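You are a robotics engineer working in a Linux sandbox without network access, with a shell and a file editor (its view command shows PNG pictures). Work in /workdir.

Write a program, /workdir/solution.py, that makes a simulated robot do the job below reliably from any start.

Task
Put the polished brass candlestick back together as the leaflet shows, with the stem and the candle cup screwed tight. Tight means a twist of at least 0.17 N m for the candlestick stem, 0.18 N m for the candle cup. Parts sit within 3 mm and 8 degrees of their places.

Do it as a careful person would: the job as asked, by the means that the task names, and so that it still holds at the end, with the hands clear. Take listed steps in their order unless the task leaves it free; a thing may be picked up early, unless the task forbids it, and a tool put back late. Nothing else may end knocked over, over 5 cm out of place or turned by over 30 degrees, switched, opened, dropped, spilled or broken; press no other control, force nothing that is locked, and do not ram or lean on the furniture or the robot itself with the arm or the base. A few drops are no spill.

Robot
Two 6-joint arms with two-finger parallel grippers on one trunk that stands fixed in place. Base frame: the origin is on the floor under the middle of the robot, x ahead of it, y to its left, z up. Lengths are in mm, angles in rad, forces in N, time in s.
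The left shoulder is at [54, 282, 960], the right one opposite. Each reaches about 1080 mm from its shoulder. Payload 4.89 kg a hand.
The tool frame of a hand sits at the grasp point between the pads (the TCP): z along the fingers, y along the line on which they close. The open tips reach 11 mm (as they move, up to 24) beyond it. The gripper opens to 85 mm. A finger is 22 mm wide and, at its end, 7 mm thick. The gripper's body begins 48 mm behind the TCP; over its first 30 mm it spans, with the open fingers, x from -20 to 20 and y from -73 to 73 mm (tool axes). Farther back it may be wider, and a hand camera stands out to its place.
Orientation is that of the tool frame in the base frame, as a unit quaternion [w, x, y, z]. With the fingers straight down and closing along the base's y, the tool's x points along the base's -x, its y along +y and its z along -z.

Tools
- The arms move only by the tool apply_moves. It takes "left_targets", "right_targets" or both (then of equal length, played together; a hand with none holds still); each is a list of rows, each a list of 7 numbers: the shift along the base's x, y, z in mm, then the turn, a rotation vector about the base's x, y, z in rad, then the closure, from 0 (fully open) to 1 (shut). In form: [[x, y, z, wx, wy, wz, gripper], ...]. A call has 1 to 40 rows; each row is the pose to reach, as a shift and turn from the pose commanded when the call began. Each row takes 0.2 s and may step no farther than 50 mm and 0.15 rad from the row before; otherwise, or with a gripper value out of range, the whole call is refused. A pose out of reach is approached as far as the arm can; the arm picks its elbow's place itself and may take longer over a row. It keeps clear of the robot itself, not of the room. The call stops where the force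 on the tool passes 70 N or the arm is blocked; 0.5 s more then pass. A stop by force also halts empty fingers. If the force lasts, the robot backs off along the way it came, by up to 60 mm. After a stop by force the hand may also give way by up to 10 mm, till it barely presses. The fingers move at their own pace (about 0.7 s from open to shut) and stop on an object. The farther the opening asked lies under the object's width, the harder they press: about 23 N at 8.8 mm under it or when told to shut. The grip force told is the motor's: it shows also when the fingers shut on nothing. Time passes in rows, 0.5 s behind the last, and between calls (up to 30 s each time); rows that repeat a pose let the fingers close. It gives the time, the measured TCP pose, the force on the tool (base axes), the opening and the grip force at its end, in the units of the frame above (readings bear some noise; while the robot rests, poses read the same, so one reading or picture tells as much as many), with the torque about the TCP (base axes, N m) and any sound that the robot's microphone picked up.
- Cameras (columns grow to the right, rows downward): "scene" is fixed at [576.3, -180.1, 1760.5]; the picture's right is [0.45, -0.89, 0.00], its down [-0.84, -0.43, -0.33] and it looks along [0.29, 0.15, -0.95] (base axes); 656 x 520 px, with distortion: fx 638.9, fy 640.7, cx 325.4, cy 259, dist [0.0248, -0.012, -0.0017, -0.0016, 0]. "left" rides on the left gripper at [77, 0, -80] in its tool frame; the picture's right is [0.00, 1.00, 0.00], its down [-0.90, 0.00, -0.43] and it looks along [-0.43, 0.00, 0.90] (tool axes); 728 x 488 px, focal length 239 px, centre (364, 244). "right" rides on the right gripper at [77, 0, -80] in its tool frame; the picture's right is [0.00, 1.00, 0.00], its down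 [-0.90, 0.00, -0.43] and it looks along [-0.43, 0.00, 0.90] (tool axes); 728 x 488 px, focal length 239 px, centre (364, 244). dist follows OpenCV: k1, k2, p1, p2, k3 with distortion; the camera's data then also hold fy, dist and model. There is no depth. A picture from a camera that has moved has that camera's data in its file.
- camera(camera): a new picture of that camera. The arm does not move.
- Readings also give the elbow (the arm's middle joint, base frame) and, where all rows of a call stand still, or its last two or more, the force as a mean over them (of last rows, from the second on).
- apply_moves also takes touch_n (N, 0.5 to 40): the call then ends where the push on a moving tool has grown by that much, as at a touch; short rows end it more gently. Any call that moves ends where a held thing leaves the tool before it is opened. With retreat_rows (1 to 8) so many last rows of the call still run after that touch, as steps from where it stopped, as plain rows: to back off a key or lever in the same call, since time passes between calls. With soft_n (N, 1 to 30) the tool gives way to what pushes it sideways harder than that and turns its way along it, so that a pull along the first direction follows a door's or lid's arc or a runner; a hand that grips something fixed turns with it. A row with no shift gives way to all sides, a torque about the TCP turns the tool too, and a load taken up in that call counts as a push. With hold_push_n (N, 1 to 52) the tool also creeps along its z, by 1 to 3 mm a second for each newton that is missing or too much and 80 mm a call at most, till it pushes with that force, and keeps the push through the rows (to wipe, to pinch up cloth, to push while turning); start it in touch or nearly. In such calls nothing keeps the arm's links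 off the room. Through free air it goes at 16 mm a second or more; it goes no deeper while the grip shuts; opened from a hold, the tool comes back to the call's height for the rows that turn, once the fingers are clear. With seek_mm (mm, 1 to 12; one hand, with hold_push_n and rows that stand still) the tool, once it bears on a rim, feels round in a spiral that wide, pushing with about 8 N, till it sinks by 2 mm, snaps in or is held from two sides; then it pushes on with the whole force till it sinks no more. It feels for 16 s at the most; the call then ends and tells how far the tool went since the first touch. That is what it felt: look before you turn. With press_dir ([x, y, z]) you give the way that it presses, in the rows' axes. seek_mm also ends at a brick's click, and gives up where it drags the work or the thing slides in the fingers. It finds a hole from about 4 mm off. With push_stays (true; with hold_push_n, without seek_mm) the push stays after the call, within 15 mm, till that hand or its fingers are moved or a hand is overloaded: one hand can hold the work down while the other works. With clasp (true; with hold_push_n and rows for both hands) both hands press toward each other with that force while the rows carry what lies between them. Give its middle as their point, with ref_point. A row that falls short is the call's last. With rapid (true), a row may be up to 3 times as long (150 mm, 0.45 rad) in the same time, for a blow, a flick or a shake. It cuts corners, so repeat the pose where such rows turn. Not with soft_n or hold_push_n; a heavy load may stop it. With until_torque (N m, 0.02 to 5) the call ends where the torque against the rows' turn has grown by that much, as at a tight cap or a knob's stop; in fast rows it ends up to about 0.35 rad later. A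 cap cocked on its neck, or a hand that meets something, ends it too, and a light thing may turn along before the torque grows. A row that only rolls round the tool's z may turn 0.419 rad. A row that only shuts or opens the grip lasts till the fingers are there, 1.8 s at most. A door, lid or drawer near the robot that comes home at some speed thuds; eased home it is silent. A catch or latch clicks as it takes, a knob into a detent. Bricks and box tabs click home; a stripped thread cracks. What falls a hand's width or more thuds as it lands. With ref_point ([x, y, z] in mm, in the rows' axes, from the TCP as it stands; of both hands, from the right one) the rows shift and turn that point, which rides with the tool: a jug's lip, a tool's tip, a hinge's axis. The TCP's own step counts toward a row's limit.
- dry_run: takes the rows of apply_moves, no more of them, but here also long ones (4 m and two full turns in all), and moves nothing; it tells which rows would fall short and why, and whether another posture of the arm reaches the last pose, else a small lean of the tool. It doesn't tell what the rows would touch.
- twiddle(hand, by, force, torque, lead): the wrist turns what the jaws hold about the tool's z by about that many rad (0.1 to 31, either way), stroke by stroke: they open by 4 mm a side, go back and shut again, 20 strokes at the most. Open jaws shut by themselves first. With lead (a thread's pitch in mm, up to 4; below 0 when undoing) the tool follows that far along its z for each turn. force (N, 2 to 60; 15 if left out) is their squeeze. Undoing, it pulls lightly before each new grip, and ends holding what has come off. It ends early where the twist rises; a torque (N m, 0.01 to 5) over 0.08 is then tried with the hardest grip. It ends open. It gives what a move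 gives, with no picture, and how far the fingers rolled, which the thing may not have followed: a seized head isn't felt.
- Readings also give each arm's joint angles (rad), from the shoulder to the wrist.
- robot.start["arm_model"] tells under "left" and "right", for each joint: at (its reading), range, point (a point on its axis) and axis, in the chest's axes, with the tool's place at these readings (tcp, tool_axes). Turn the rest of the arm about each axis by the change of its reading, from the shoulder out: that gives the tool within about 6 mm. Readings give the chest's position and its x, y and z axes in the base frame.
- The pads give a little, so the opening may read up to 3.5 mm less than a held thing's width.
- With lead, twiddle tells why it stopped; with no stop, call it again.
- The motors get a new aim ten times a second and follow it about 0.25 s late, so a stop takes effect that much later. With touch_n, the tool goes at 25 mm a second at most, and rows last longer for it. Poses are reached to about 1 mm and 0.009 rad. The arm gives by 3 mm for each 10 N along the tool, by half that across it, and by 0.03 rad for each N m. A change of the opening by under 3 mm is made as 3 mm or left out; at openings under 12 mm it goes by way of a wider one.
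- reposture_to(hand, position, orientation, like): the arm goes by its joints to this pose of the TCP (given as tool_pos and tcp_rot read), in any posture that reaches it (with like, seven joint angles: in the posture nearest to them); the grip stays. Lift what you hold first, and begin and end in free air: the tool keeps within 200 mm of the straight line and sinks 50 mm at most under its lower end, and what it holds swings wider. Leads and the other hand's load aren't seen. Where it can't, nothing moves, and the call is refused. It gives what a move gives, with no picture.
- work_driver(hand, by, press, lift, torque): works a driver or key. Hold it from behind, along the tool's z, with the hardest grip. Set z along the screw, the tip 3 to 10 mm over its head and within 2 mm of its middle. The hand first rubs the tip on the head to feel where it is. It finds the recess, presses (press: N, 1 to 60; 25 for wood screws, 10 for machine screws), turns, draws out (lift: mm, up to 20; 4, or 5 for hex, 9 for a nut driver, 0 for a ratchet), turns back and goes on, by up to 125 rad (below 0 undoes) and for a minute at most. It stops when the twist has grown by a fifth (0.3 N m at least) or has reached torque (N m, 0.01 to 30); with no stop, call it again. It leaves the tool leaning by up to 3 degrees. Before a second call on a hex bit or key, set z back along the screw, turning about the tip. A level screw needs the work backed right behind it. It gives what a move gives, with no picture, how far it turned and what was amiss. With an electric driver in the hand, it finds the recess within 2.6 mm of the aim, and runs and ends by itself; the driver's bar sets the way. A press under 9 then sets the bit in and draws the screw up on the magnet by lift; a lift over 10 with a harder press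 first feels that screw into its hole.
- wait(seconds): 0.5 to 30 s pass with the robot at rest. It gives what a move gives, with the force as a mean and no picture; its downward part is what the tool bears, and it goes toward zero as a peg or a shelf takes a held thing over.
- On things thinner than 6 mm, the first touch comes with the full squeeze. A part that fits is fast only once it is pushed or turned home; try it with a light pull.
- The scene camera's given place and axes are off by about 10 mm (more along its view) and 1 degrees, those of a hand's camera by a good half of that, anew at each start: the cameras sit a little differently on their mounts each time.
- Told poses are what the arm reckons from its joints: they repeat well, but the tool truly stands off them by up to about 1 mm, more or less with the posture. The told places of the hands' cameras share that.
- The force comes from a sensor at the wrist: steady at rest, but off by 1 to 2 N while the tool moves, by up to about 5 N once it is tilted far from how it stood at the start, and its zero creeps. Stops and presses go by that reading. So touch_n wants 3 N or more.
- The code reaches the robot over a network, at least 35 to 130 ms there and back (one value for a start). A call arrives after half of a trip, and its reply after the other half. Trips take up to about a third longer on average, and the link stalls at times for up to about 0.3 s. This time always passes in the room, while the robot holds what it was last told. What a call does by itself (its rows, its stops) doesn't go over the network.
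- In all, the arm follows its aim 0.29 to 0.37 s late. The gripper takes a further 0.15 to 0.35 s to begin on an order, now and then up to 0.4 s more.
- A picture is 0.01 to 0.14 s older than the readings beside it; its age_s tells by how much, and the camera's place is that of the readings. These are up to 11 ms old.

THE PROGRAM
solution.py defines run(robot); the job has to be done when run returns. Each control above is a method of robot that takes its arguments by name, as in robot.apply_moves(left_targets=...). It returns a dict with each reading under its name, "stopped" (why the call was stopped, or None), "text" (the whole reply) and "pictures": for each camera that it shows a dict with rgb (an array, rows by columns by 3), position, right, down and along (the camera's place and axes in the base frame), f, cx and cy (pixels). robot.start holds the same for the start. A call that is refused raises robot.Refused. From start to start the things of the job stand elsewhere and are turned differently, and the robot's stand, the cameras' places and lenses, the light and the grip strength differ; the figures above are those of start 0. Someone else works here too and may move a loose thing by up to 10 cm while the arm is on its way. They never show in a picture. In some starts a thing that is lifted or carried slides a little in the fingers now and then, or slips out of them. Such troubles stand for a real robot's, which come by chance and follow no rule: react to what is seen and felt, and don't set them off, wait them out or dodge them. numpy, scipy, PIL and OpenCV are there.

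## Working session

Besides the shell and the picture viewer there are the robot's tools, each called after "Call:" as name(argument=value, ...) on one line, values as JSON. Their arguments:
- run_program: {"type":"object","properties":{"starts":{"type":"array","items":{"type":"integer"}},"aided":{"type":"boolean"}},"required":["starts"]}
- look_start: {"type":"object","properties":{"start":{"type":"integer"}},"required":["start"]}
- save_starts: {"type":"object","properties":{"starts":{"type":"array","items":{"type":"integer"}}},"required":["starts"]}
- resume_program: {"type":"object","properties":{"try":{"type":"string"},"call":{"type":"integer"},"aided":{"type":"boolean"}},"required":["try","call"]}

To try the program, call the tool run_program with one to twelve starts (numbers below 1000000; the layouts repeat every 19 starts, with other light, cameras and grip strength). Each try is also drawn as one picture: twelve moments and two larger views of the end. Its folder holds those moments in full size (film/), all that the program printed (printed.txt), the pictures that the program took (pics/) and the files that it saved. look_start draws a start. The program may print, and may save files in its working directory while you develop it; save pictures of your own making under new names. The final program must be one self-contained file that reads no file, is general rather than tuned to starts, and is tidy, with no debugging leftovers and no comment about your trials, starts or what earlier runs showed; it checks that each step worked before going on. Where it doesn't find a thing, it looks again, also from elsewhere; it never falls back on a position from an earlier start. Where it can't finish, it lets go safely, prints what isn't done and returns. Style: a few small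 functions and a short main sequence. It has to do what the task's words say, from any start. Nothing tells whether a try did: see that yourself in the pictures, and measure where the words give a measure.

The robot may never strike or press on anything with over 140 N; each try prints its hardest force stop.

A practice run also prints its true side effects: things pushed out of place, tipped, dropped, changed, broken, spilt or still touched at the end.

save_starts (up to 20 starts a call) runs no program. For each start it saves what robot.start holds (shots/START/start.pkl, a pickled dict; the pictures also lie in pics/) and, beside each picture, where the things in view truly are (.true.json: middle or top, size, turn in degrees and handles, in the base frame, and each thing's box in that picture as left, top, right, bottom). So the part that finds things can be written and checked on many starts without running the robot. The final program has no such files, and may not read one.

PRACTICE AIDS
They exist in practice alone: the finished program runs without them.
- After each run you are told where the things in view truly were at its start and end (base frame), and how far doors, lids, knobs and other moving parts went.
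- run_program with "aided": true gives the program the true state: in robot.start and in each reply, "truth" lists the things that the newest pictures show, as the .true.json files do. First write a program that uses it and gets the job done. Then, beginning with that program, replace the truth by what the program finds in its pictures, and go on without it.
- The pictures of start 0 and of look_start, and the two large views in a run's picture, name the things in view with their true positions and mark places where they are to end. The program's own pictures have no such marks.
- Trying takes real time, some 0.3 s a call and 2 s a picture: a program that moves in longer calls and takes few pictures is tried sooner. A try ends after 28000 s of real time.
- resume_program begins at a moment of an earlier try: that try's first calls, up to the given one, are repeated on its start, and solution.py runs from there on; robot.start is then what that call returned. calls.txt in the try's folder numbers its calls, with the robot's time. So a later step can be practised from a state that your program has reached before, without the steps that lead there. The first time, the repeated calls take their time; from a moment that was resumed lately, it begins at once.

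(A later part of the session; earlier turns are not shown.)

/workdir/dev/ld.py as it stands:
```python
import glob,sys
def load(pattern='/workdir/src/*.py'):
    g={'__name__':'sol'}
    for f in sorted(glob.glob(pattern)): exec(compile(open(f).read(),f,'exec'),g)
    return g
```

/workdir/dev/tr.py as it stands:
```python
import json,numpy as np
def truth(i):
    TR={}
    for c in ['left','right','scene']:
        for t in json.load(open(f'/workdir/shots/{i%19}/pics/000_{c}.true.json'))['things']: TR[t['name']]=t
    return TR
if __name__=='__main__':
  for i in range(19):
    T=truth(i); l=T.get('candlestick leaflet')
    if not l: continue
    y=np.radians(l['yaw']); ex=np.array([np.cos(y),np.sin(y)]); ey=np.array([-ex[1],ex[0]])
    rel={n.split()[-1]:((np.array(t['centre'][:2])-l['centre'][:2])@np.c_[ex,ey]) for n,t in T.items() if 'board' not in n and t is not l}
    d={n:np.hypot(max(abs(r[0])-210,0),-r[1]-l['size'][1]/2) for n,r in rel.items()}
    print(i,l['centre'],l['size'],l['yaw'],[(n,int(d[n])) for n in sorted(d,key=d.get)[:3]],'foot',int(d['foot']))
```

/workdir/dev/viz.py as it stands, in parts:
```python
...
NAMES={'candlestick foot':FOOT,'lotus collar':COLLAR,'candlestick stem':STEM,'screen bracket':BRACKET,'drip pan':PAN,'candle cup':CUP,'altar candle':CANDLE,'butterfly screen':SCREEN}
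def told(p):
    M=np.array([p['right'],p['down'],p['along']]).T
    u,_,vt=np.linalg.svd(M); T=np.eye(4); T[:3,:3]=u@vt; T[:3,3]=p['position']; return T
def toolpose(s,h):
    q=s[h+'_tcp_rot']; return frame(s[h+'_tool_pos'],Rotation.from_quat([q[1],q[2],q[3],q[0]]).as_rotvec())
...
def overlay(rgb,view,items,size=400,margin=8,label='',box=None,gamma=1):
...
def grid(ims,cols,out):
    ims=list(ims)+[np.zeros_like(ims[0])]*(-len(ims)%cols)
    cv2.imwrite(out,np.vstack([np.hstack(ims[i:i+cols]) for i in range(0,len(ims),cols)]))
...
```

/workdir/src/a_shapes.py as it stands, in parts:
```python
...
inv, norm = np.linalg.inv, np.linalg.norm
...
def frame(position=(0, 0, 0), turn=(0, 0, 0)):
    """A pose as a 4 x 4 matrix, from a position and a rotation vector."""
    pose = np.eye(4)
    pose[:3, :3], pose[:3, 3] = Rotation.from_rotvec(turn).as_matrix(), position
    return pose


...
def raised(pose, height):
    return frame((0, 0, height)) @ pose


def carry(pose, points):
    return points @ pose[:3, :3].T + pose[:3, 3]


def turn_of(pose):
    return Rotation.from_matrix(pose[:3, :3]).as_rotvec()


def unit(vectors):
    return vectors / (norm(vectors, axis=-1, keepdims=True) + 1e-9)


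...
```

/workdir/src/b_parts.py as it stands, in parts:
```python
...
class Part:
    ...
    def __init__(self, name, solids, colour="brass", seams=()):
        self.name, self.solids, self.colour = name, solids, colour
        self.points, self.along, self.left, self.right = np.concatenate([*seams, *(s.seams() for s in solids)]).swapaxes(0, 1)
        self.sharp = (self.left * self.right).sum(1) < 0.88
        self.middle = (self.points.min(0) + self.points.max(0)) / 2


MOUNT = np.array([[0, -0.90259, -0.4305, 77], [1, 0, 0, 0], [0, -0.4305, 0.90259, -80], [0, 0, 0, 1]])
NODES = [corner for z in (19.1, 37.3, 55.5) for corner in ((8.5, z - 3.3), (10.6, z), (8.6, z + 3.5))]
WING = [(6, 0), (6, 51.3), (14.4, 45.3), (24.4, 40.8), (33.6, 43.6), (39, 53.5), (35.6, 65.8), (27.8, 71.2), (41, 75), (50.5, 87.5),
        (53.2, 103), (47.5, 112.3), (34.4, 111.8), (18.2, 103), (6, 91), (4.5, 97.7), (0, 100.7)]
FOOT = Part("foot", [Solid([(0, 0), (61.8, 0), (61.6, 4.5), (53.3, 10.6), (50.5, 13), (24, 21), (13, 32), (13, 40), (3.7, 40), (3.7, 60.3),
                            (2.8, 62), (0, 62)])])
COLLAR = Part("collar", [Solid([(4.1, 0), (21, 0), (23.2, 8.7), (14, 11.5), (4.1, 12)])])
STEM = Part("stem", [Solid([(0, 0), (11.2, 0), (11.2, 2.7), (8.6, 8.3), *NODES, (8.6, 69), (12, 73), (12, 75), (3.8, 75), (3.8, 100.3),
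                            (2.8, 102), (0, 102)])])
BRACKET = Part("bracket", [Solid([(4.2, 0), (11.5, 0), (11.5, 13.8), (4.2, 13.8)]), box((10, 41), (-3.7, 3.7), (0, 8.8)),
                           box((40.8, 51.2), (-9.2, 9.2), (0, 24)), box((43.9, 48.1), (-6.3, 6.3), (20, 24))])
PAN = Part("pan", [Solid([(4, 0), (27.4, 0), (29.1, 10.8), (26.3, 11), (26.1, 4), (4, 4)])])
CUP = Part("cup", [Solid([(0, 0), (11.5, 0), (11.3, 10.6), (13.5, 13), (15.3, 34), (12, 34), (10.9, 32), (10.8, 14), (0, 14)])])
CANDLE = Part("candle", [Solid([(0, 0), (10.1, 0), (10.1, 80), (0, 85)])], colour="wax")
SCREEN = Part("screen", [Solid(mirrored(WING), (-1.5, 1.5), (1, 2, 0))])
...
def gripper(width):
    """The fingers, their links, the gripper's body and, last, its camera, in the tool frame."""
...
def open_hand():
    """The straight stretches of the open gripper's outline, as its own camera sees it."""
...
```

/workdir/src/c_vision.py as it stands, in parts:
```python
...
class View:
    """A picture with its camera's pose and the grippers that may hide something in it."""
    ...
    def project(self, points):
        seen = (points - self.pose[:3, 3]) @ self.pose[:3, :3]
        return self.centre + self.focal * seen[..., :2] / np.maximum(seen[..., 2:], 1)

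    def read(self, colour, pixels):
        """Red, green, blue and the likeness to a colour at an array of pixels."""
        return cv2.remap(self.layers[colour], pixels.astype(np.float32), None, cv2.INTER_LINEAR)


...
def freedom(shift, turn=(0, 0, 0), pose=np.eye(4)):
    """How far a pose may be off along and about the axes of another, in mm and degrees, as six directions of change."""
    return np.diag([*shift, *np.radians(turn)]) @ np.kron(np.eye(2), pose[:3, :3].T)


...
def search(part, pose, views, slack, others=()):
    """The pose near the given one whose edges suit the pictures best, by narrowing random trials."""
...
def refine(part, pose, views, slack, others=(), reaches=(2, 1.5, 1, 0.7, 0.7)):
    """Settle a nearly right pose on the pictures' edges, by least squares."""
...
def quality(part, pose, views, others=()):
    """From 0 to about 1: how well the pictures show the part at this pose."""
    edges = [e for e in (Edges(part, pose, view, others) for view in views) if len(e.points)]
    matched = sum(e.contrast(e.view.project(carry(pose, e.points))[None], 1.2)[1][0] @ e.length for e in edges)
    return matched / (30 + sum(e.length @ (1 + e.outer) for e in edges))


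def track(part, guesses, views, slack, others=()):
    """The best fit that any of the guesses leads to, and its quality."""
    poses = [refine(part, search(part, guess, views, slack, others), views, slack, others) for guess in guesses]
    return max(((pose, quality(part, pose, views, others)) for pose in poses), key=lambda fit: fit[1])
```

```bash
cd /workdir && python - <<'E'
import sys; sys.path.insert(0,'dev')
from tr import *
for i in range(19):
    T=truth(i)
    print(i,' '.join(f"{n.split()[-1][:4]}:{int(t['centre'][0])},{int(t['centre'][1])}"+(f"/{int(t['yaw'])}" if n.split()[-1] in('leaflet','board','screen','bracket','foot') else '') for n,t in sorted(T.items(),key=lambda a:a[0].split()[-1])))
E
ls start0 start0/pics pics | head -40
```

```text
0 boar:842,-351/-88 boar:882,202/-87 brac:835,-313/86 cand:945,135 coll:847,82 cup:815,-477 foot:803,-89/121 pan:731,163 scre:898,-349/-88 stem:940,245
1 boar:701,-292/-89 boar:728,314/-94 brac:710,-306/-23 cand:784,240 coll:719,224 cup:620,-406 foot:747,-4/63 pan:597,382 scre:758,-291/-89 stem:791,350
2 boar:806,340/-81 boar:769,-298/-87 brac:777,-364/-58 cand:876,280 coll:775,309 cup:770,-293 foot:857,38/124 pan:762,412 scre:826,-295/-87 stem:859,389
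3 boar:825,376/-98 boar:795,-260/-79 brac:820,-341/110 cand:874,298 coll:784,504 cup:731,-374 foot:839,88/141 pan:655,262 scre:850,-249/-79 stem:890,406
4 boar:835,169/-85 boar:796,-441/-94 brac:763,-400/177 cand:901,105 coll:948,46 cup:863,-538 foot:809,-100/-55 pan:723,147 scre:853,-445/-94 stem:891,214
5 boar:672,-411/-85 boar:725,237/-97 brac:642,-408/73 cand:777,161 coll:848,320 cup:634,-470 foot:730,-111/-14 pan:717,268 scre:728,-407/-85 stem:790,270
6 boar:652,-422/-84 boar:685,237/-92 brac:656,-441/30 cand:743,165 coll:761,343 cup:689,-529 foot:717,-35/28 pan:552,186 scre:708,-415/-84 stem:746,275
7 boar:776,-454/-84 boar:816,213/-96 brac:770,-422/-2 cand:869,137 coll:760,106 cup:719,-554 foot:874,-193/117 pan:788,280 scre:832,-448/-84 stem:880,247
8 boar:697,-276/-94 boar:713,250/-91 brac:666,-397/-142 cand:771,179 coll:829,301 cup:701,-271 foot:680,-22/157 pan:585,195 scre:753,-280/-94 stem:773,289
9 boar:805,362/-91 boar:800,-245/-90 brac:730,-175/-90 cand:865,292 coll:694,477 cup:722,-249 foot:848,105/14 pan:664,384 scre:857,-245/-90 stem:866,402
10 boar:721,265/-102 boar:687,-350/-85 brac:693,-430/-128 cand:765,184 coll:629,398 cup:654,-328 foot:670,-32/161 pan:644,138 scre:743,-344/-85 stem:787,292
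11 boar:732,316/-85 boar:692,-292/-95 brac:637,-364/-155 cand:797,251 coll:846,339 cup:706,-345 foot:775,29/-154 pan:676,407 scre:748,-298/-95 stem:788,361
12 boar:755,230/-95 boar:748,-348/-99 brac:675,-386/-100 cand:808,155 coll:692,250 cup:721,-326 foot:811,-67/146 pan:808,353 scre:804,-357/-99 stem:818,264
13 boar:694,-335/-90 boar:711,269/-84 brac:638,-297/-77 cand:778,206 coll:695,342 cup:703,-357 foot:744,-35/120 pan:613,348 scre:751,-335/-90 stem:767,315
14 boar:750,-393/-77 boar:760,159/-99 brac:677,-358/29 cand:808,81 coll:879,114 cup:726,-465 foot:808,-106/173 pan:692,261 scre:805,-380/-77 stem:825,190
15 boar:806,164/-88 boar:777,-465/-98 brac:745,-477/126 cand:868,96 coll:782,41 cup:784,-412 foot:772,-119/-84 pan:713,300 scre:834,-472/-98 stem:865,206
16 boar:762,97/-80 boar:723,-458/-90 brac:726,-413/-23 cand:833,38 coll:655,94 cup:728,-555 foot:765,-186/-6 pan:762,103 scre:780,-458/-90 stem:815,146
17 boar:816,299/-95 boar:785,-310/-90 brac:784,-251/-155 cand:870,225 coll:669,289 cup:727,-304 foot:818,35/34 pan:775,321 scre:841,-310/-90 stem:879,334
18 boar:810,294/-99 boar:784,-357/-86 brac:732,-277/155 cand:858,215 coll:717,188 cup:803,-434 foot:816,-75/82 pan:768,386 scre:840,-352/-86 stem:875,324
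pics:

start0:
pics

start0/pics:
000_left.json
000_left.png
000_right.json
000_right.png
000_scene.json
000_scene.png
```

```bash
cd /workdir && cat > src/d_find.py <<'E'


# ---------------------------------------------------------------- finding a part anywhere on the table

CELL = 4
GRID = np.stack(np.meshgrid(np.arange(440, 1100, CELL), np.arange(-700, 700, CELL), indexing="ij"), -1)


def likeness(views, colour, height):
    """For each view, how like a colour the level plane at a height looks; NaN outside the picture."""
    points = np.dstack([GRID, np.full(GRID.shape[:2], height)])
    pixels = [view.project(points) for view in views]
    return np.array([np.where((abs(p - view.centre) < view.size / 2 - 1).all(-1), view.read(colour, p)[..., 3], np.nan)
                     for view, p in zip(views, pixels)])


def resting(part, fallen):
    """The ways in which a part may stand or lie on a level top at the origin."""
    tilts = [(90, 0, 0), (-90, 0, 0), (0, 90, 0), (180, 0, 0)] if fallen else [(0, 0, 0)]
    for tilt in tilts:
        pose = frame(turn=np.radians(tilt)) @ frame(-part.middle)
        pose = raised(pose, -carry(pose, part.points)[:, 2].min())
        alike = part.round and abs(pose[2, 2]) > 0.5
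        yield from (frame(turn=(0, 0, np.radians(yaw))) @ pose for yaw in range(0, 360, 360 if alike else 20))


def likely_poses(part, views, level, known, fallen=False):
    """The poses on a level at which the pictures show most of the part's colour within it and least around it."""
    heights = np.arange(2, 116, CELL)
    seen = [likeness(views, part.colour, level + height) for height in heights]
    volume = np.float32([np.nansum(layer, 0) / (np.isfinite(layer).sum(0) + 0.5) for layer in seen])
    across = np.arange(-18, 19) * CELL
    cells = np.stack(np.meshgrid(heights, across, across, indexing="ij"), -1)[..., [1, 2, 0]]
    poses, scores = list(resting(part, fallen)), []
    for pose in poses:
        distance = part.distance(carry(inv(pose), cells))
        inside, around = distance < 1, (distance > 6) & (distance < 16)
        kernel = np.float32(inside / inside.sum() - around / around.sum())
        scores.append(sum(cv2.filter2D(layer, -1, k) for layer, k in zip(volume, kernel) if k.any()))
    best, which = np.max(scores, 0), np.argmax(scores, 0)
    for other, pose in known.items():
        best[other.distance(carry(inv(pose), np.dstack([GRID, np.full(best.shape, level + 4)]))) < 8] = 0
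    found = []
    for _ in range(5):
        peak = np.unravel_index(best.argmax(), best.shape)
        found.append(frame((*GRID[peak], level)) @ poses[which[peak]])
        best[norm(GRID - GRID[peak], axis=-1) < 30] = 0
    return found
E
python - <<'E'
import re
s=open('/workdir/src/b_parts.py').read()
s=s.replace('''        self.middle = (self.points.min(0) + self.points.max(0)) / 2

''','''        self.middle = (self.points.min(0) + self.points.max(0)) / 2
        self.round = not any(solid.span for solid in solids)

    def distance(self, points):
        return np.min([solid.distance(points) for solid in self.solids], 0)

''',1)
open('/workdir/src/b_parts.py','w').write(s)
E
cat > dev/find1.py <<'E'
from viz import *
import time
def dec(p): return dict(p,rgb=cv2.imdecode(np.frombuffer(p['rgb'],np.uint8),1))
def views_of(path):
    L=pickle.load(open(path,'rb')); st=L[0][2]; shots={'left':[], 'right':[]}; TR={}
    for n,kw,r in L:
        if 'left_tool_pos' in r: st=r
        for t in r.get('truth',[]): TR.setdefault(t['name'],t)
        for c,p in (r.get('pictures') or {}).items(): shots[c].append((dec(p),toolpose(st,c)))
    V=[]
    for c,S in shots.items():
        px=np.concatenate([p['rgb'][::4,::4].reshape(-1,3) for p,_ in S[1:]])
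        gains=(189,180,160)/np.median(px[px[:,1]>np.percentile(px[:,1],70)],0)
        vs=[View(p,MOUNT,gains) for p,_ in S]; H=open_hand(); sl=freedom((7,4,7),(.35,.35,.35))
        T=refine(H,search(H,np.eye(4),vs,sl),vs,sl,reaches=(4,3,2,1,1)); q=quality(H,T,vs)
        mount=inv(T)@MOUNT
        print(c,'cal q %.2f'%q,(mount[:3,3]-MOUNT[:3,3]).round(1),gains.round(2),end=' | ')
        V+=[View(p,P@mount,gains,[(gripper(85)[:-1],P)]) for p,P in S]
    print()
    return V,TR
if __name__=='__main__':
  for path in sys.argv[1:]:
    V,TR=views_of(path+'/log.pkl'); known={}; ims=[]
    for part in (FOOT,SCREEN,STEM,PAN,CANDLE,COLLAR,CUP,BRACKET):
        t0=time.time(); t=[t for n,t in TR.items() if NAMES.get(n) is part][0]
        G=likely_poses(part,V,740 if part is FOOT else 748,known); t1=time.time()
        others=[(p.solids,P) for p,P in known.items()]
        sl=freedom((5,5,4),(6,6,0 if part.round else 12))
        fits=[track(part,[g],sorted(V,key=lambda v:norm(v.pose[:3,3]-g[:3,3]))[:4],sl,others) for g in G]
        k=int(np.argmax([q for _,q in fits])); P=fits[k][0]; known[part]=P
        print(f"  {part.name:8s}",k,np.round([q for _,q in fits],2),'err',(carry(P,part.middle)-t['centre']).round(1),'tilt %.0f/%d'%(np.degrees(np.arccos(P[2,2])),t['tilt']),'%.1f %.1f'%(t1-t0,time.time()-t1))
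E
cd dev && python find1.py ../runs/011_start19 ../runs/011_start22
```

```text
left cal q 0.87 [-1.8 -5.1  4.2] [0.94 0.93 0.95] | right cal q 0.92 [-5.6  1.6 -4.1] [1.02 1.03 1.06] | 
  foot     0 [0.71 0.37 0.43 0.22 0.4 ] err [ 0.4  0.1 -0.7] tilt 0/0 0.9 1.0
  screen   0 [0.72 0.27 0.28 0.15 0.26] err [ 4.1  0.3 -2.4] tilt 5/4 2.5 0.8
  stem     0 [0.75 0.38 0.37 0.24 0.12] err [ 0.6  0.6 -1.4] tilt 0/0 1.0 0.8
  pan      0 [0.61 0.47 0.31 0.35 0.08] err [ 2.   1.1 -3.8] tilt 14/13 0.9 0.8
  candle   0 [0.6  0.35 0.21 0.29 0.19] err [-0.   0.2  1. ] tilt 1/0 0.9 0.6
  collar   0 [0.73 0.39 0.53 0.31 0.13] err [ 0.3 -0.2 -0.8] tilt 1/0 0.9 0.6
  cup      0 [0.71 0.41 0.44 0.41 0.35] err [-0.1 -0.6  0.2] tilt 4/0 0.9 0.7
  bracket  0 [0.69 0.4  0.27 0.46 0.33] err [ 1.1  0.2 -0.1] tilt 1/0 1.4 0.7
left cal q 0.90 [-1.2  2.6 -7. ] [0.93 0.96 0.99] | right cal q 0.91 [-7.8 -1.   0.2] [1.06 1.07 1.06] | 
  foot     0 [0.73 0.72 0.43 0.13 0.38] err [ 0.3  0.1 -0.4] tilt 0/0 0.9 0.9
  screen   0 [0.69 0.28 0.29 0.19 0.27] err [ 0.1 -0.1  0.1] tilt 5/4 2.4 0.8
  stem     0 [0.76 0.37 0.2  0.31 0.28] err [ 0.9  0.8 -0.4] tilt 0/0 0.9 0.7
  pan      0 [0.58 0.46 0.35 0.18 0.12] err [ 1.6  0.3 -5.4] tilt 12/13 0.9 0.7
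  candle   0 [0.65 0.35 0.21 0.13 0.22] err [-0.5 -0.2  2.1] tilt 2/0 0.9 0.7
  collar   0 [0.75 0.49 0.37 0.38 0.14] err [-0.3  0.1  0. ] tilt 1/0 1.1 0.7
  cup      0 [0.7  0.39 0.42 0.36 0.4 ] err [-1.  -0.   0.3] tilt 2/0 0.9 0.6
  bracket  0 [0.72 0.29 0.36 0.33 0.37] err [ 0.2 -0.3 -0.4] tilt 1/0 1.4 0.7
```

```bash
cd /workdir/dev && cat > find2.py <<'E'
from find1 import *
V,TR=views_of('../runs/011_start22/log.pkl'); ims=[]
t=TR['drip pan']; print(t)
G=likely_poses(PAN,V,748,{})
g=[g for g in G if norm(g[:2,3]-t['centre'][:2])<15][0]
vs=sorted(V,key=lambda v:norm(v.pose[:3,3]-g[:3,3]))[:4]
P,q=track(PAN,[g],vs,freedom((5,5,4),(6,6,0)))
print(q,carry(P,PAN.middle),P[:3,2])
P2=frame(t['centre'])@frame(turn=turn_of(P))@frame(-PAN.middle)
P2=refine(PAN,P2,vs,freedom((5,5,4),(6,6,0))); print(quality(PAN,P2,vs),carry(P2,PAN.middle),P2[:3,2])
for Q in (P,P2):
  for v in vs: ims.append(overlay(np.clip(v.layers['brass'][...,:3],0,255).astype(np.uint8),v,[(PAN,Q,[])],size=300))
grid(ims,4,'../tmp/a.png')
E
python find2.py
```

```text
left cal q 0.90 [-1.2  2.6 -7. ] [0.93 0.96 0.99] | right cal q 0.91 [-7.8 -1.   0.2] [1.06 1.07 1.06] | 
{'name': 'drip pan', 'centre': [655.0, 262.0, 751.0], 'size': [58.0, 57.0, 11.0], 'yaw': -30.0, 'tilt': 13, 'foot_top_z': [737.0, 766.0]}
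0.5819117554607229 [656.59107492 262.29901692 745.60726734] [-0.21298489  0.01435114  0.97695009]
0.5648808667516331 [655.41924705 262.33201842 749.78044142] [-2.32172652e-01 -2.33540853e-04  9.72674563e-01]
```

View /workdir/tmp/a.png

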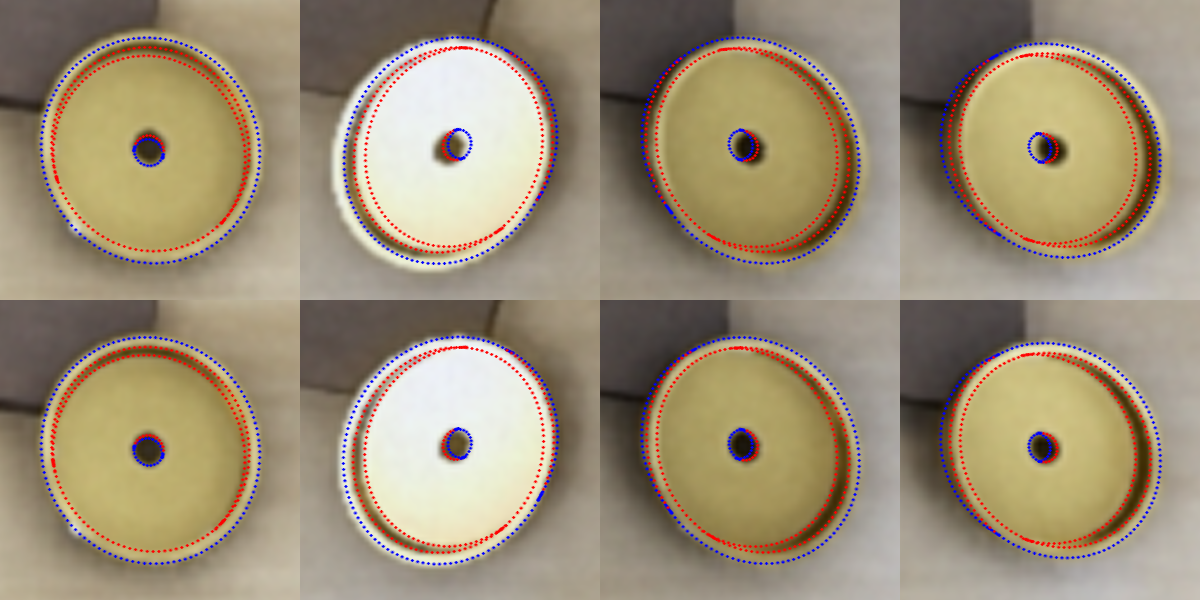

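```bash
cd /workdir && python - <<'E'
import pickle,cv2,numpy as np
for i in range(19,29):
    L=pickle.load(open(f'runs/011_start{i}/log.pkl','rb')); TR={}
    for n,kw,r in L:
        for t in r.get('truth',[]): TR.setdefault(t['name'],t)
    print(i,[ (n,t['centre'],t['size'],t['yaw'],t['tilt']) for n,t in TR.items() if 'leaf' in n or 'table' in n], TR['candlestick foot']['centre'], len(TR))
im=cv2.imread('shots/0/pics/000_scene.png')
M=cv2.getPerspectiveTransform(np.float32([[362,-22],[646,58],[552,245],[324,152]]),np.float32([[0,0],[1100,0],[1100,760],[0,760]]))
cv2.imwrite('tmp/a.png',cv2.warpPerspective(im,M,(1100,760),flags=cv2.INTER_CUBIC))
E
```

```text
19 [] [803.0, -89.0, 771.0] 10
20 [('candlestick leaflet', [1029.0, 65.0, 873.0], [420.0, 193.0, 265.0], -98.0, 0)] [747.0, -4.0, 771.0] 11
21 [] [857.0, 38.0, 771.0] 10
22 [('candlestick leaflet', [1097.0, -16.0, 873.0], [420.0, 193.0, 265.0], -90.0, 0)] [839.0, 88.0, 771.0] 11
23 [('candlestick leaflet', [1118.0, -167.0, 873.0], [420.0, 193.0, 265.0], -89.0, 0)] [809.0, -100.0, 771.0] 11
24 [('candlestick leaflet', [1040.0, -80.0, 873.0], [420.0, 193.0, 265.0], -98.0, 0)] [730.0, -111.0, 771.0] 11
25 [('candlestick leaflet', [996.0, -54.0, 873.0], [420.0, 193.0, 265.0], -96.0, 0)] [717.0, -35.0, 771.0] 11
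26 [('candlestick leaflet', [1109.0, -196.0, 873.0], [420.0, 193.0, 265.0], -84.0, 0)] [874.0, -193.0, 771.0] 11
27 [('candlestick leaflet', [1026.0, 86.0, 873.0], [420.0, 193.0, 265.0], -94.0, 0)] [680.0, -22.0, 771.0] 11
28 [] [848.0, 105.0, 771.0] 10
```

View /workdir/tmp/a.png

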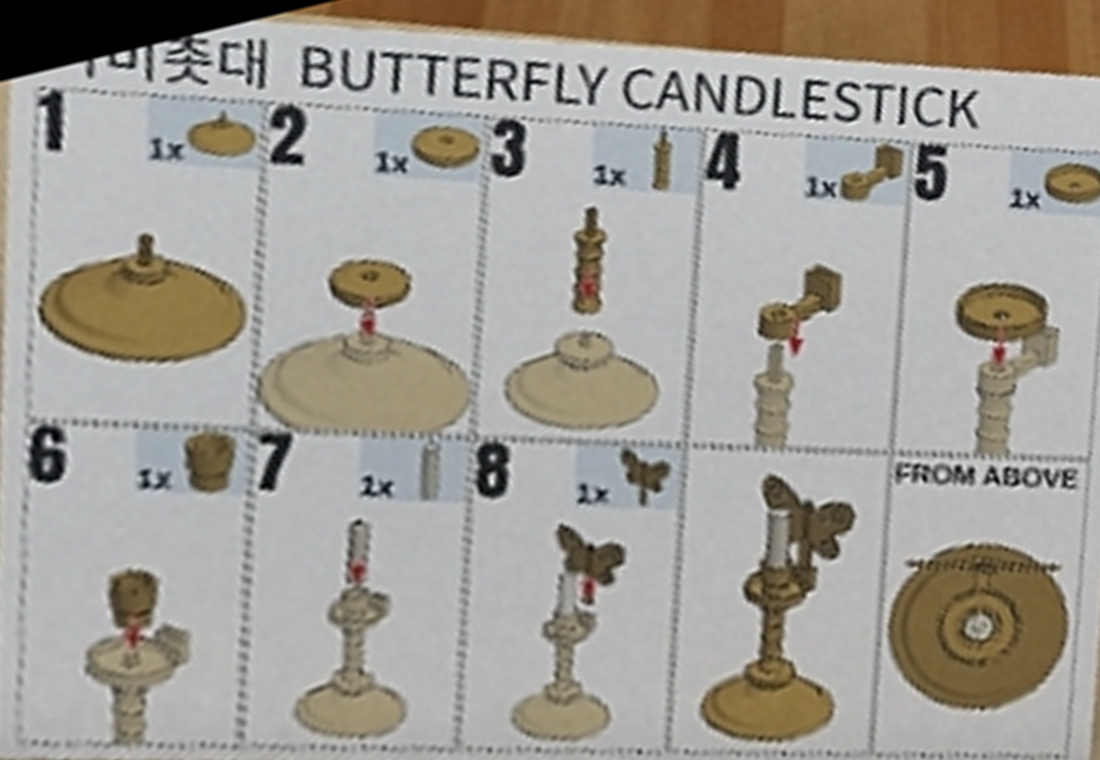

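```bash
cd /workdir/dev && cat > peg.py <<'E'
from find1 import *
ims=[]
for i in (19,20,21,23,24,26):
    V,TR=views_of(f'../runs/011_start{i}/log.pkl'); t=TR['butterfly screen']; b=TR['second candlestick board']
    P=frame((*b['centre'][:2],755),(0,0,np.radians(b['yaw']+90)))
    print(carry(inv(P),np.array(t['centre'])).round(1))
    g=np.stack(np.meshgrid(np.arange(150,-150,-.75),np.arange(150,-150,-.75),[0],indexing='ij'),-1)[:,:,0]
    v=V[5]
    im=np.clip(v.read('brass',v.project(carry(P,g)))[...,2::-1],0,255).astype(np.uint8).copy()
    for k in range(0,400,67): cv2.line(im,(k,0),(k,6),(0,0,255)); cv2.line(im,(0,k),(6,k),(0,0,255))
    ims.append(im)
grid(ims,3,'../tmp/a.png')
E
python peg.py | grep -v cal
```

```text
[56.  0. 49.]
[57.  0. 49.]
[57.1  0.  49. ]
[57.1 -0.  49. ]
[56.1 -0.9 49. ]
[56.3  0.1 49. ]
```

View /workdir/tmp/a.png

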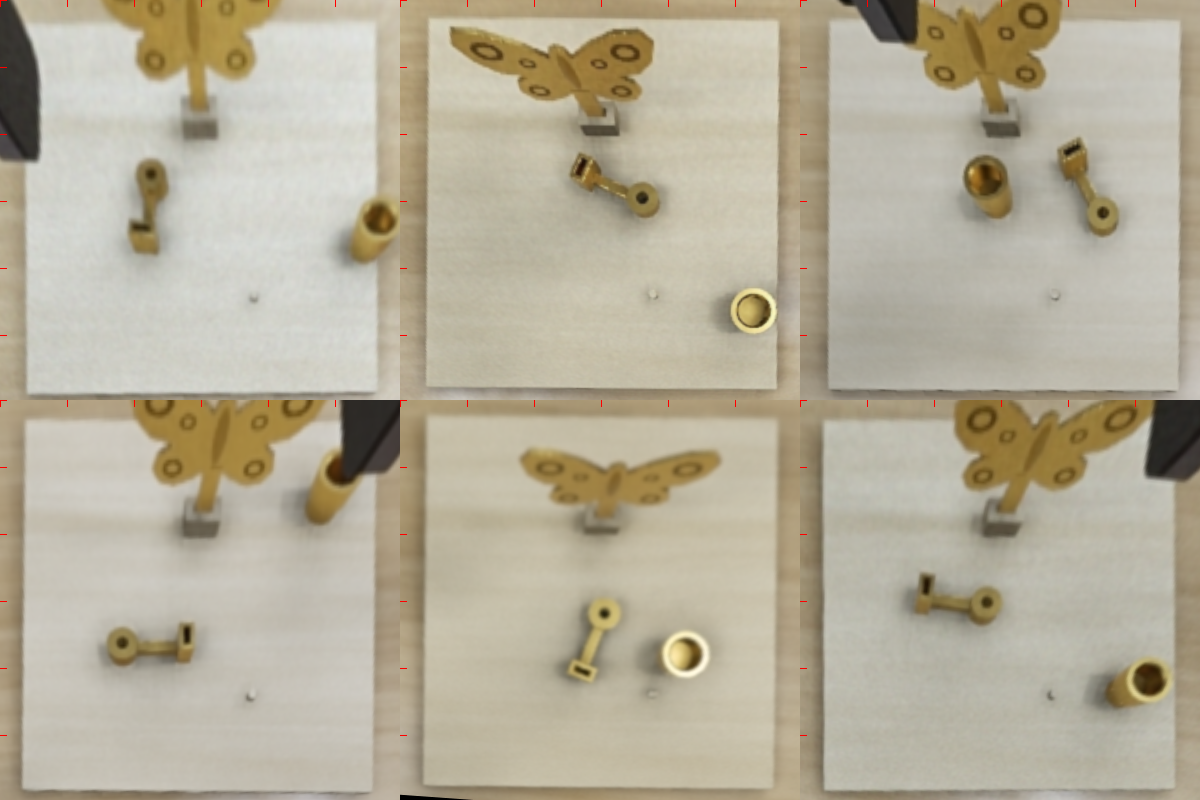

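```bash
cd /workdir/dev && cat > kin.py <<'E'
from viz import *
def posture(side,pose):
    wrist=carry(pose,np.array([0,0,-242]))-(60,420*side,960)
    pan=np.arctan2(wrist[1],wrist[0])+side*np.arcsin(min(134/norm(wrist[:2]),1))
    across=np.array([-np.sin(pan),np.cos(pan),0]); link=unit(np.cross(pose[:3,2],across))
    return 817-norm(wrist-100*link+134*side*across), np.arctan2(-link@pose[:3,1],-link@pose[:3,0]),pan
for f in ['005_start13','008_start13','009_start13']:
  for e in pickle.load(open(f'../runs/{f}/log.pkl','rb'))[::5]:
    s=e['state']
    for h,side in (('left',1),('right',-1)):
        if h==e['cam']: print(h,np.round(posture(side,toolpose(s,h)),3),s[h+'_joint angles'])
L=pickle.load(open('../runs/011_start19/log.pkl','rb'))
print(L[1][2]['left_tcp_rot'],L[1][2]['left_tool_pos'],{k:v for k,v in L[2][2]['pictures']['left'].items() if k!='rgb'})
for i in range(19):
    s=pickle.load(open(f'../shots/{i}/start.pkl','rb')); print(s['left_tool_pos'],s['left_tcp_rot'],s['right_tool_pos'],s['right_tcp_rot'])
E
python kin.py
```

```text
right [ 2.32863e+02  1.62700e+00 -3.90000e-02] [-0.038, 0.717, 0.0, 1.548, 2.222, 0.803, -1.63]
right [ 2.32796e+02  1.62600e+00 -3.90000e-02] [-0.038, 0.716, 0.0, 1.548, 2.222, 0.806, -1.628]
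left [90.155  0.423 -0.423] [0.422, 0.902, 0.0, 0.949, 1.854, 1.569, 0.422]
left [61.022  0.063 -0.421] [0.421, 0.85, 0.0, 0.775, 1.621, 1.562, 0.063]
left [ 1.89591e+02 -1.47400e+00 -7.50000e-02] [0.075, 0.595, 0.0, 1.391, 2.037, 0.96, -1.473]
right [ 2.02242e+02  1.60400e+00 -2.70000e-02] [-0.026, 0.555, 0.0, 1.442, 1.976, 0.956, -1.602]
right [108.368  -0.346   0.34 ] [0.34, 0.757, 0.0, 1.044, 1.801, 1.571, 0.347]
right [95.513  0.143  0.344] [0.344, 0.728, 0.0, 0.976, 1.712, 1.583, -0.143]
right [ 1.96349e+02  1.59600e+00 -2.40000e-02] [-0.024, 0.534, 0.0, 1.417, 1.937, 0.965, -1.597]
left [ 3.18924e+02 -5.96000e-01 -1.76000e-01] [0.176, 0.358, 0.0, 1.833, 2.683, 1.199, -0.597]
[0.045, 0.0, 0.999, 0.0] [689.6, 380.0, 1000.1] {'position': array([ 606.6,  379.6, 1072.6]), 'right': array([ 4.e-04,  1.e+00, -7.e-04]), 'down': array([0.8603, 0.    , 0.5097]), 'along': array([ 5.097e-01, -8.000e-04, -8.603e-01]), 'f': 238.7, 'cx': 364.0, 'cy': 244.0, 'age_s': 0.083}
[639.4, 260.1, 1048.2] [0.0, 0.0, 1.0, 0.0] [543.0, -274.6, 987.5] [0.0, 0.0, 1.0, 0.0]
[615.0, 370.9, 1027.0] [0.0, 0.0, 1.0, 0.0] [644.3, -155.2, 1007.7] [0.0, -0.001, 1.0, 0.001]
[670.7, 344.0, 1004.3] [0.0, 0.0, 1.0, 0.0] [526.0, -193.4, 1061.1] [0.0, 0.0, 1.0, 0.0]
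[534.8, 339.4, 1044.5] [0.0, 0.0, 1.0, 0.0] [539.7, -151.4, 1082.9] [0.0, 0.0, 1.0, 0.0]
[682.7, 309.6, 1024.7] [0.0, 0.0, 1.0, 0.001] [620.5, -286.1, 1073.2] [0.0, 0.0, 1.0, 0.0]
[541.5, 144.1, 1047.6] [0.0, 0.0, 1.0, 0.0] [596.4, -315.3, 1031.3] [0.0, 0.0, 1.0, 0.0]
[566.3, 264.4, 1057.7] [0.001, 0.0, 1.0, -0.002] [633.6, -284.4, 999.6] [0.0, 0.0, 1.0, 0.0]
[531.3, 177.5, 1064.0] [0.0, 0.0, 1.0, 0.0] [546.7, -332.1, 1011.0] [-0.001, 0.0, 1.0, -0.001]
[505.3, 241.8, 1056.0] [0.001, 0.0, 1.0, -0.001] [518.6, -212.7, 1047.4] [0.0, 0.0, 1.0, 0.0]
[609.4, 392.3, 1040.0] [0.001, 0.0, 1.0, 0.0] [537.3, -160.8, 1051.8] [0.0, 0.0, 1.0, 0.0]
[631.5, 312.1, 1024.1] [0.0, 0.001, 1.0, 0.0] [627.7, -224.6, 1011.4] [0.0, 0.0, 1.0, 0.0]
[566.0, 279.3, 986.8] [0.0, 0.0, 1.0, 0.0] [577.8, -138.4, 1019.9] [-0.001, 0.0, 1.0, 0.0]
[635.3, 306.9, 1005.5] [0.0, 0.0, 1.0, 0.0] [490.3, -271.6, 1083.3] [0.0, 0.0, 1.0, 0.0]
[514.8, 304.7, 1014.6] [0.0, 0.0, 1.0, 0.0] [674.7, -329.5, 1032.8] [0.0, 0.0, 1.0, 0.0]
[654.5, 240.2, 1034.4] [0.0, 0.001, 1.0, 0.0] [592.7, -337.1, 999.9] [0.0, 0.0, 1.0, 0.0]
[629.4, 151.4, 1059.6] [0.0, -0.001, 1.0, -0.001] [581.0, -356.6, 1042.4] [0.0, 0.0, 1.0, 0.0]
[600.9, 158.3, 1033.0] [0.0, 0.0, 1.0, 0.0] [590.0, -320.4, 1050.1] [0.001, 0.0, 1.0, 0.0]
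[710.7, 338.0, 983.3] [0.0, 0.0, 1.0, 0.0] [543.1, -138.6, 1010.6] [-0.001, 0.0, 1.0, 0.001]
[622.9, 306.0, 1060.5] [0.0, 0.0, 1.0, 0.0] [558.3, -230.5, 1081.3] [-0.001, 0.0, 1.0, 0.0]
```

```bash
cd /workdir/dev && python - <<'E'
from viz import *
for i in range(0,19,2):
    s=pickle.load(open(f'../shots/{i}/start.pkl','rb'))
    print([ (np.degrees(turn_of(inv(MOUNT)@inv(toolpose(s,h))@told(s['pictures'][h]))).round(2).tolist(),s['pictures'][h]['f'],s['pictures'][h]['cx'],s['pictures'][h]['rgb'].shape, 'dist' in s['pictures'][h]) for h in ('left','right')])
E
cat > wood.py <<'E'
from find1 import *
ims=[]
for i in range(19,29):
    V,TR=views_of(f'../runs/011_start{i}/log.pkl')
    w=np.nan_to_num(likeness(V,'wood',740)); w=np.sort(w,0)[-2]
    im=cv2.cvtColor(np.uint8(255*w[::-1,::-1]),cv2.COLOR_GRAY2BGR); ims.append(im)
grid(ims,3,'../tmp/a.png')
E
python wood.py | cut -c1-150
```

```text
[([-0.06, 0.02, 0.06], 238.7, 364.0, (488, 728, 3), False), ([0.01, 0.03, 0.01], 238.7, 364.0, (488, 728, 3), False)]
[([-0.01, -0.03, -0.01], 238.7, 364.0, (488, 728, 3), False), ([0.05, 0.02, 0.01], 238.7, 364.0, (488, 728, 3), False)]
[([0.03, 0.01, -0.0], 238.7, 364.0, (488, 728, 3), False), ([0.08, 0.06, 0.0], 238.7, 364.0, (488, 728, 3), False)]
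[([0.07, 0.01, 0.1], 238.7, 364.0, (488, 728, 3), False), ([0.04, -0.02, 0.12], 238.7, 364.0, (488, 728, 3), False)]
[([-0.03, 0.04, 0.01], 238.7, 364.0, (488, 728, 3), False), ([-0.06, 0.03, 0.07], 238.7, 364.0, (488, 728, 3), False)]
[([-0.0, 0.03, -0.11], 238.7, 364.0, (488, 728, 3), False), ([-0.06, 0.02, -0.07], 238.7, 364.0, (488, 728, 3), False)]
[([0.02, 0.02, -0.06], 238.7, 364.0, (488, 728, 3), False), ([0.09, 0.01, 0.0], 238.7, 364.0, (488, 728, 3), False)]
[([0.06, 0.07, -0.02], 238.7, 364.0, (488, 728, 3), False), ([0.01, 0.03, 0.01], 238.7, 364.0, (488, 728, 3), False)]
[([-0.02, -0.05, 0.02], 238.7, 364.0, (488, 728, 3), False), ([0.0, -0.06, 0.0], 238.7, 364.0, (488, 728, 3), False)]
[([0.03, -0.06, -0.05], 238.7, 364.0, (488, 728, 3), False), ([0.02, -0.02, -0.05], 238.7, 364.0, (488, 728, 3), False)]
left cal q 0.87 [-1.8 -5.1  4.2] [0.94 0.93 0.95] | right cal q 0.92 [-5.6  1.6 -4.1] [1.02 1.03 1.06] | 
left cal q 0.88 [-3.5  2.6  4.3] [0.99 0.98 1.  ] | right cal q 0.92 [-2.8  4.2  4.5] [0.98 0.99 0.96] | 
left cal q 0.90 [6.6 2.1 0.1] [0.99 0.99 1.02] | right cal q 0.93 [ 1.5  0.9 -5.6] [1.15 1.12 1.11] | 
left cal q 0.90 [-1.2  2.6 -7. ] [0.93 0.96 0.99] | right cal q 0.91 [-7.8 -1.   0.2] [1.06 1.07 1.06] | 
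left cal q 0.85 [-5.4 -0.8  1.5] [0.85 0.91 0.97] | right cal q 0.92 [-6.1  3.2  3.1] [0.99 1.03 1.06] | 
left cal q 0.90 [4.5 7.4 1. ] [0.98 0.97 0.97] | right cal q 0.87 [ 1.8 -4.3 -1.9] [1.09 1.03 1.07] | 
left cal q 0.89 [-6.4  1.4 15.6] [1.01 1.05 1.09] | right cal q 0.92 [-4.6 -4.9 -2.7] [1.08 1.01 0.94] | 
left cal q 0.90 [-6.1 -1.  -3.5] [0.91 0.95 0.97] | right cal q 0.91 [-6.5  2.7  3.6] [1.02 1.03 1.03] | 
left cal q 0.86 [-2.8  1.7 -2.5] [1.06 1.05 1.07] | right cal q 0.92 [ 3.5 -0.9 -1.3] [1.   0.97 0.91] | 
left cal q 0.88 [-1.4 -2.8 -6.5] [1.02 1.08 1.14] | right cal q 0.87 [ 3.2  6.3 13.4] [1.03 1.05 1.03] | 
```

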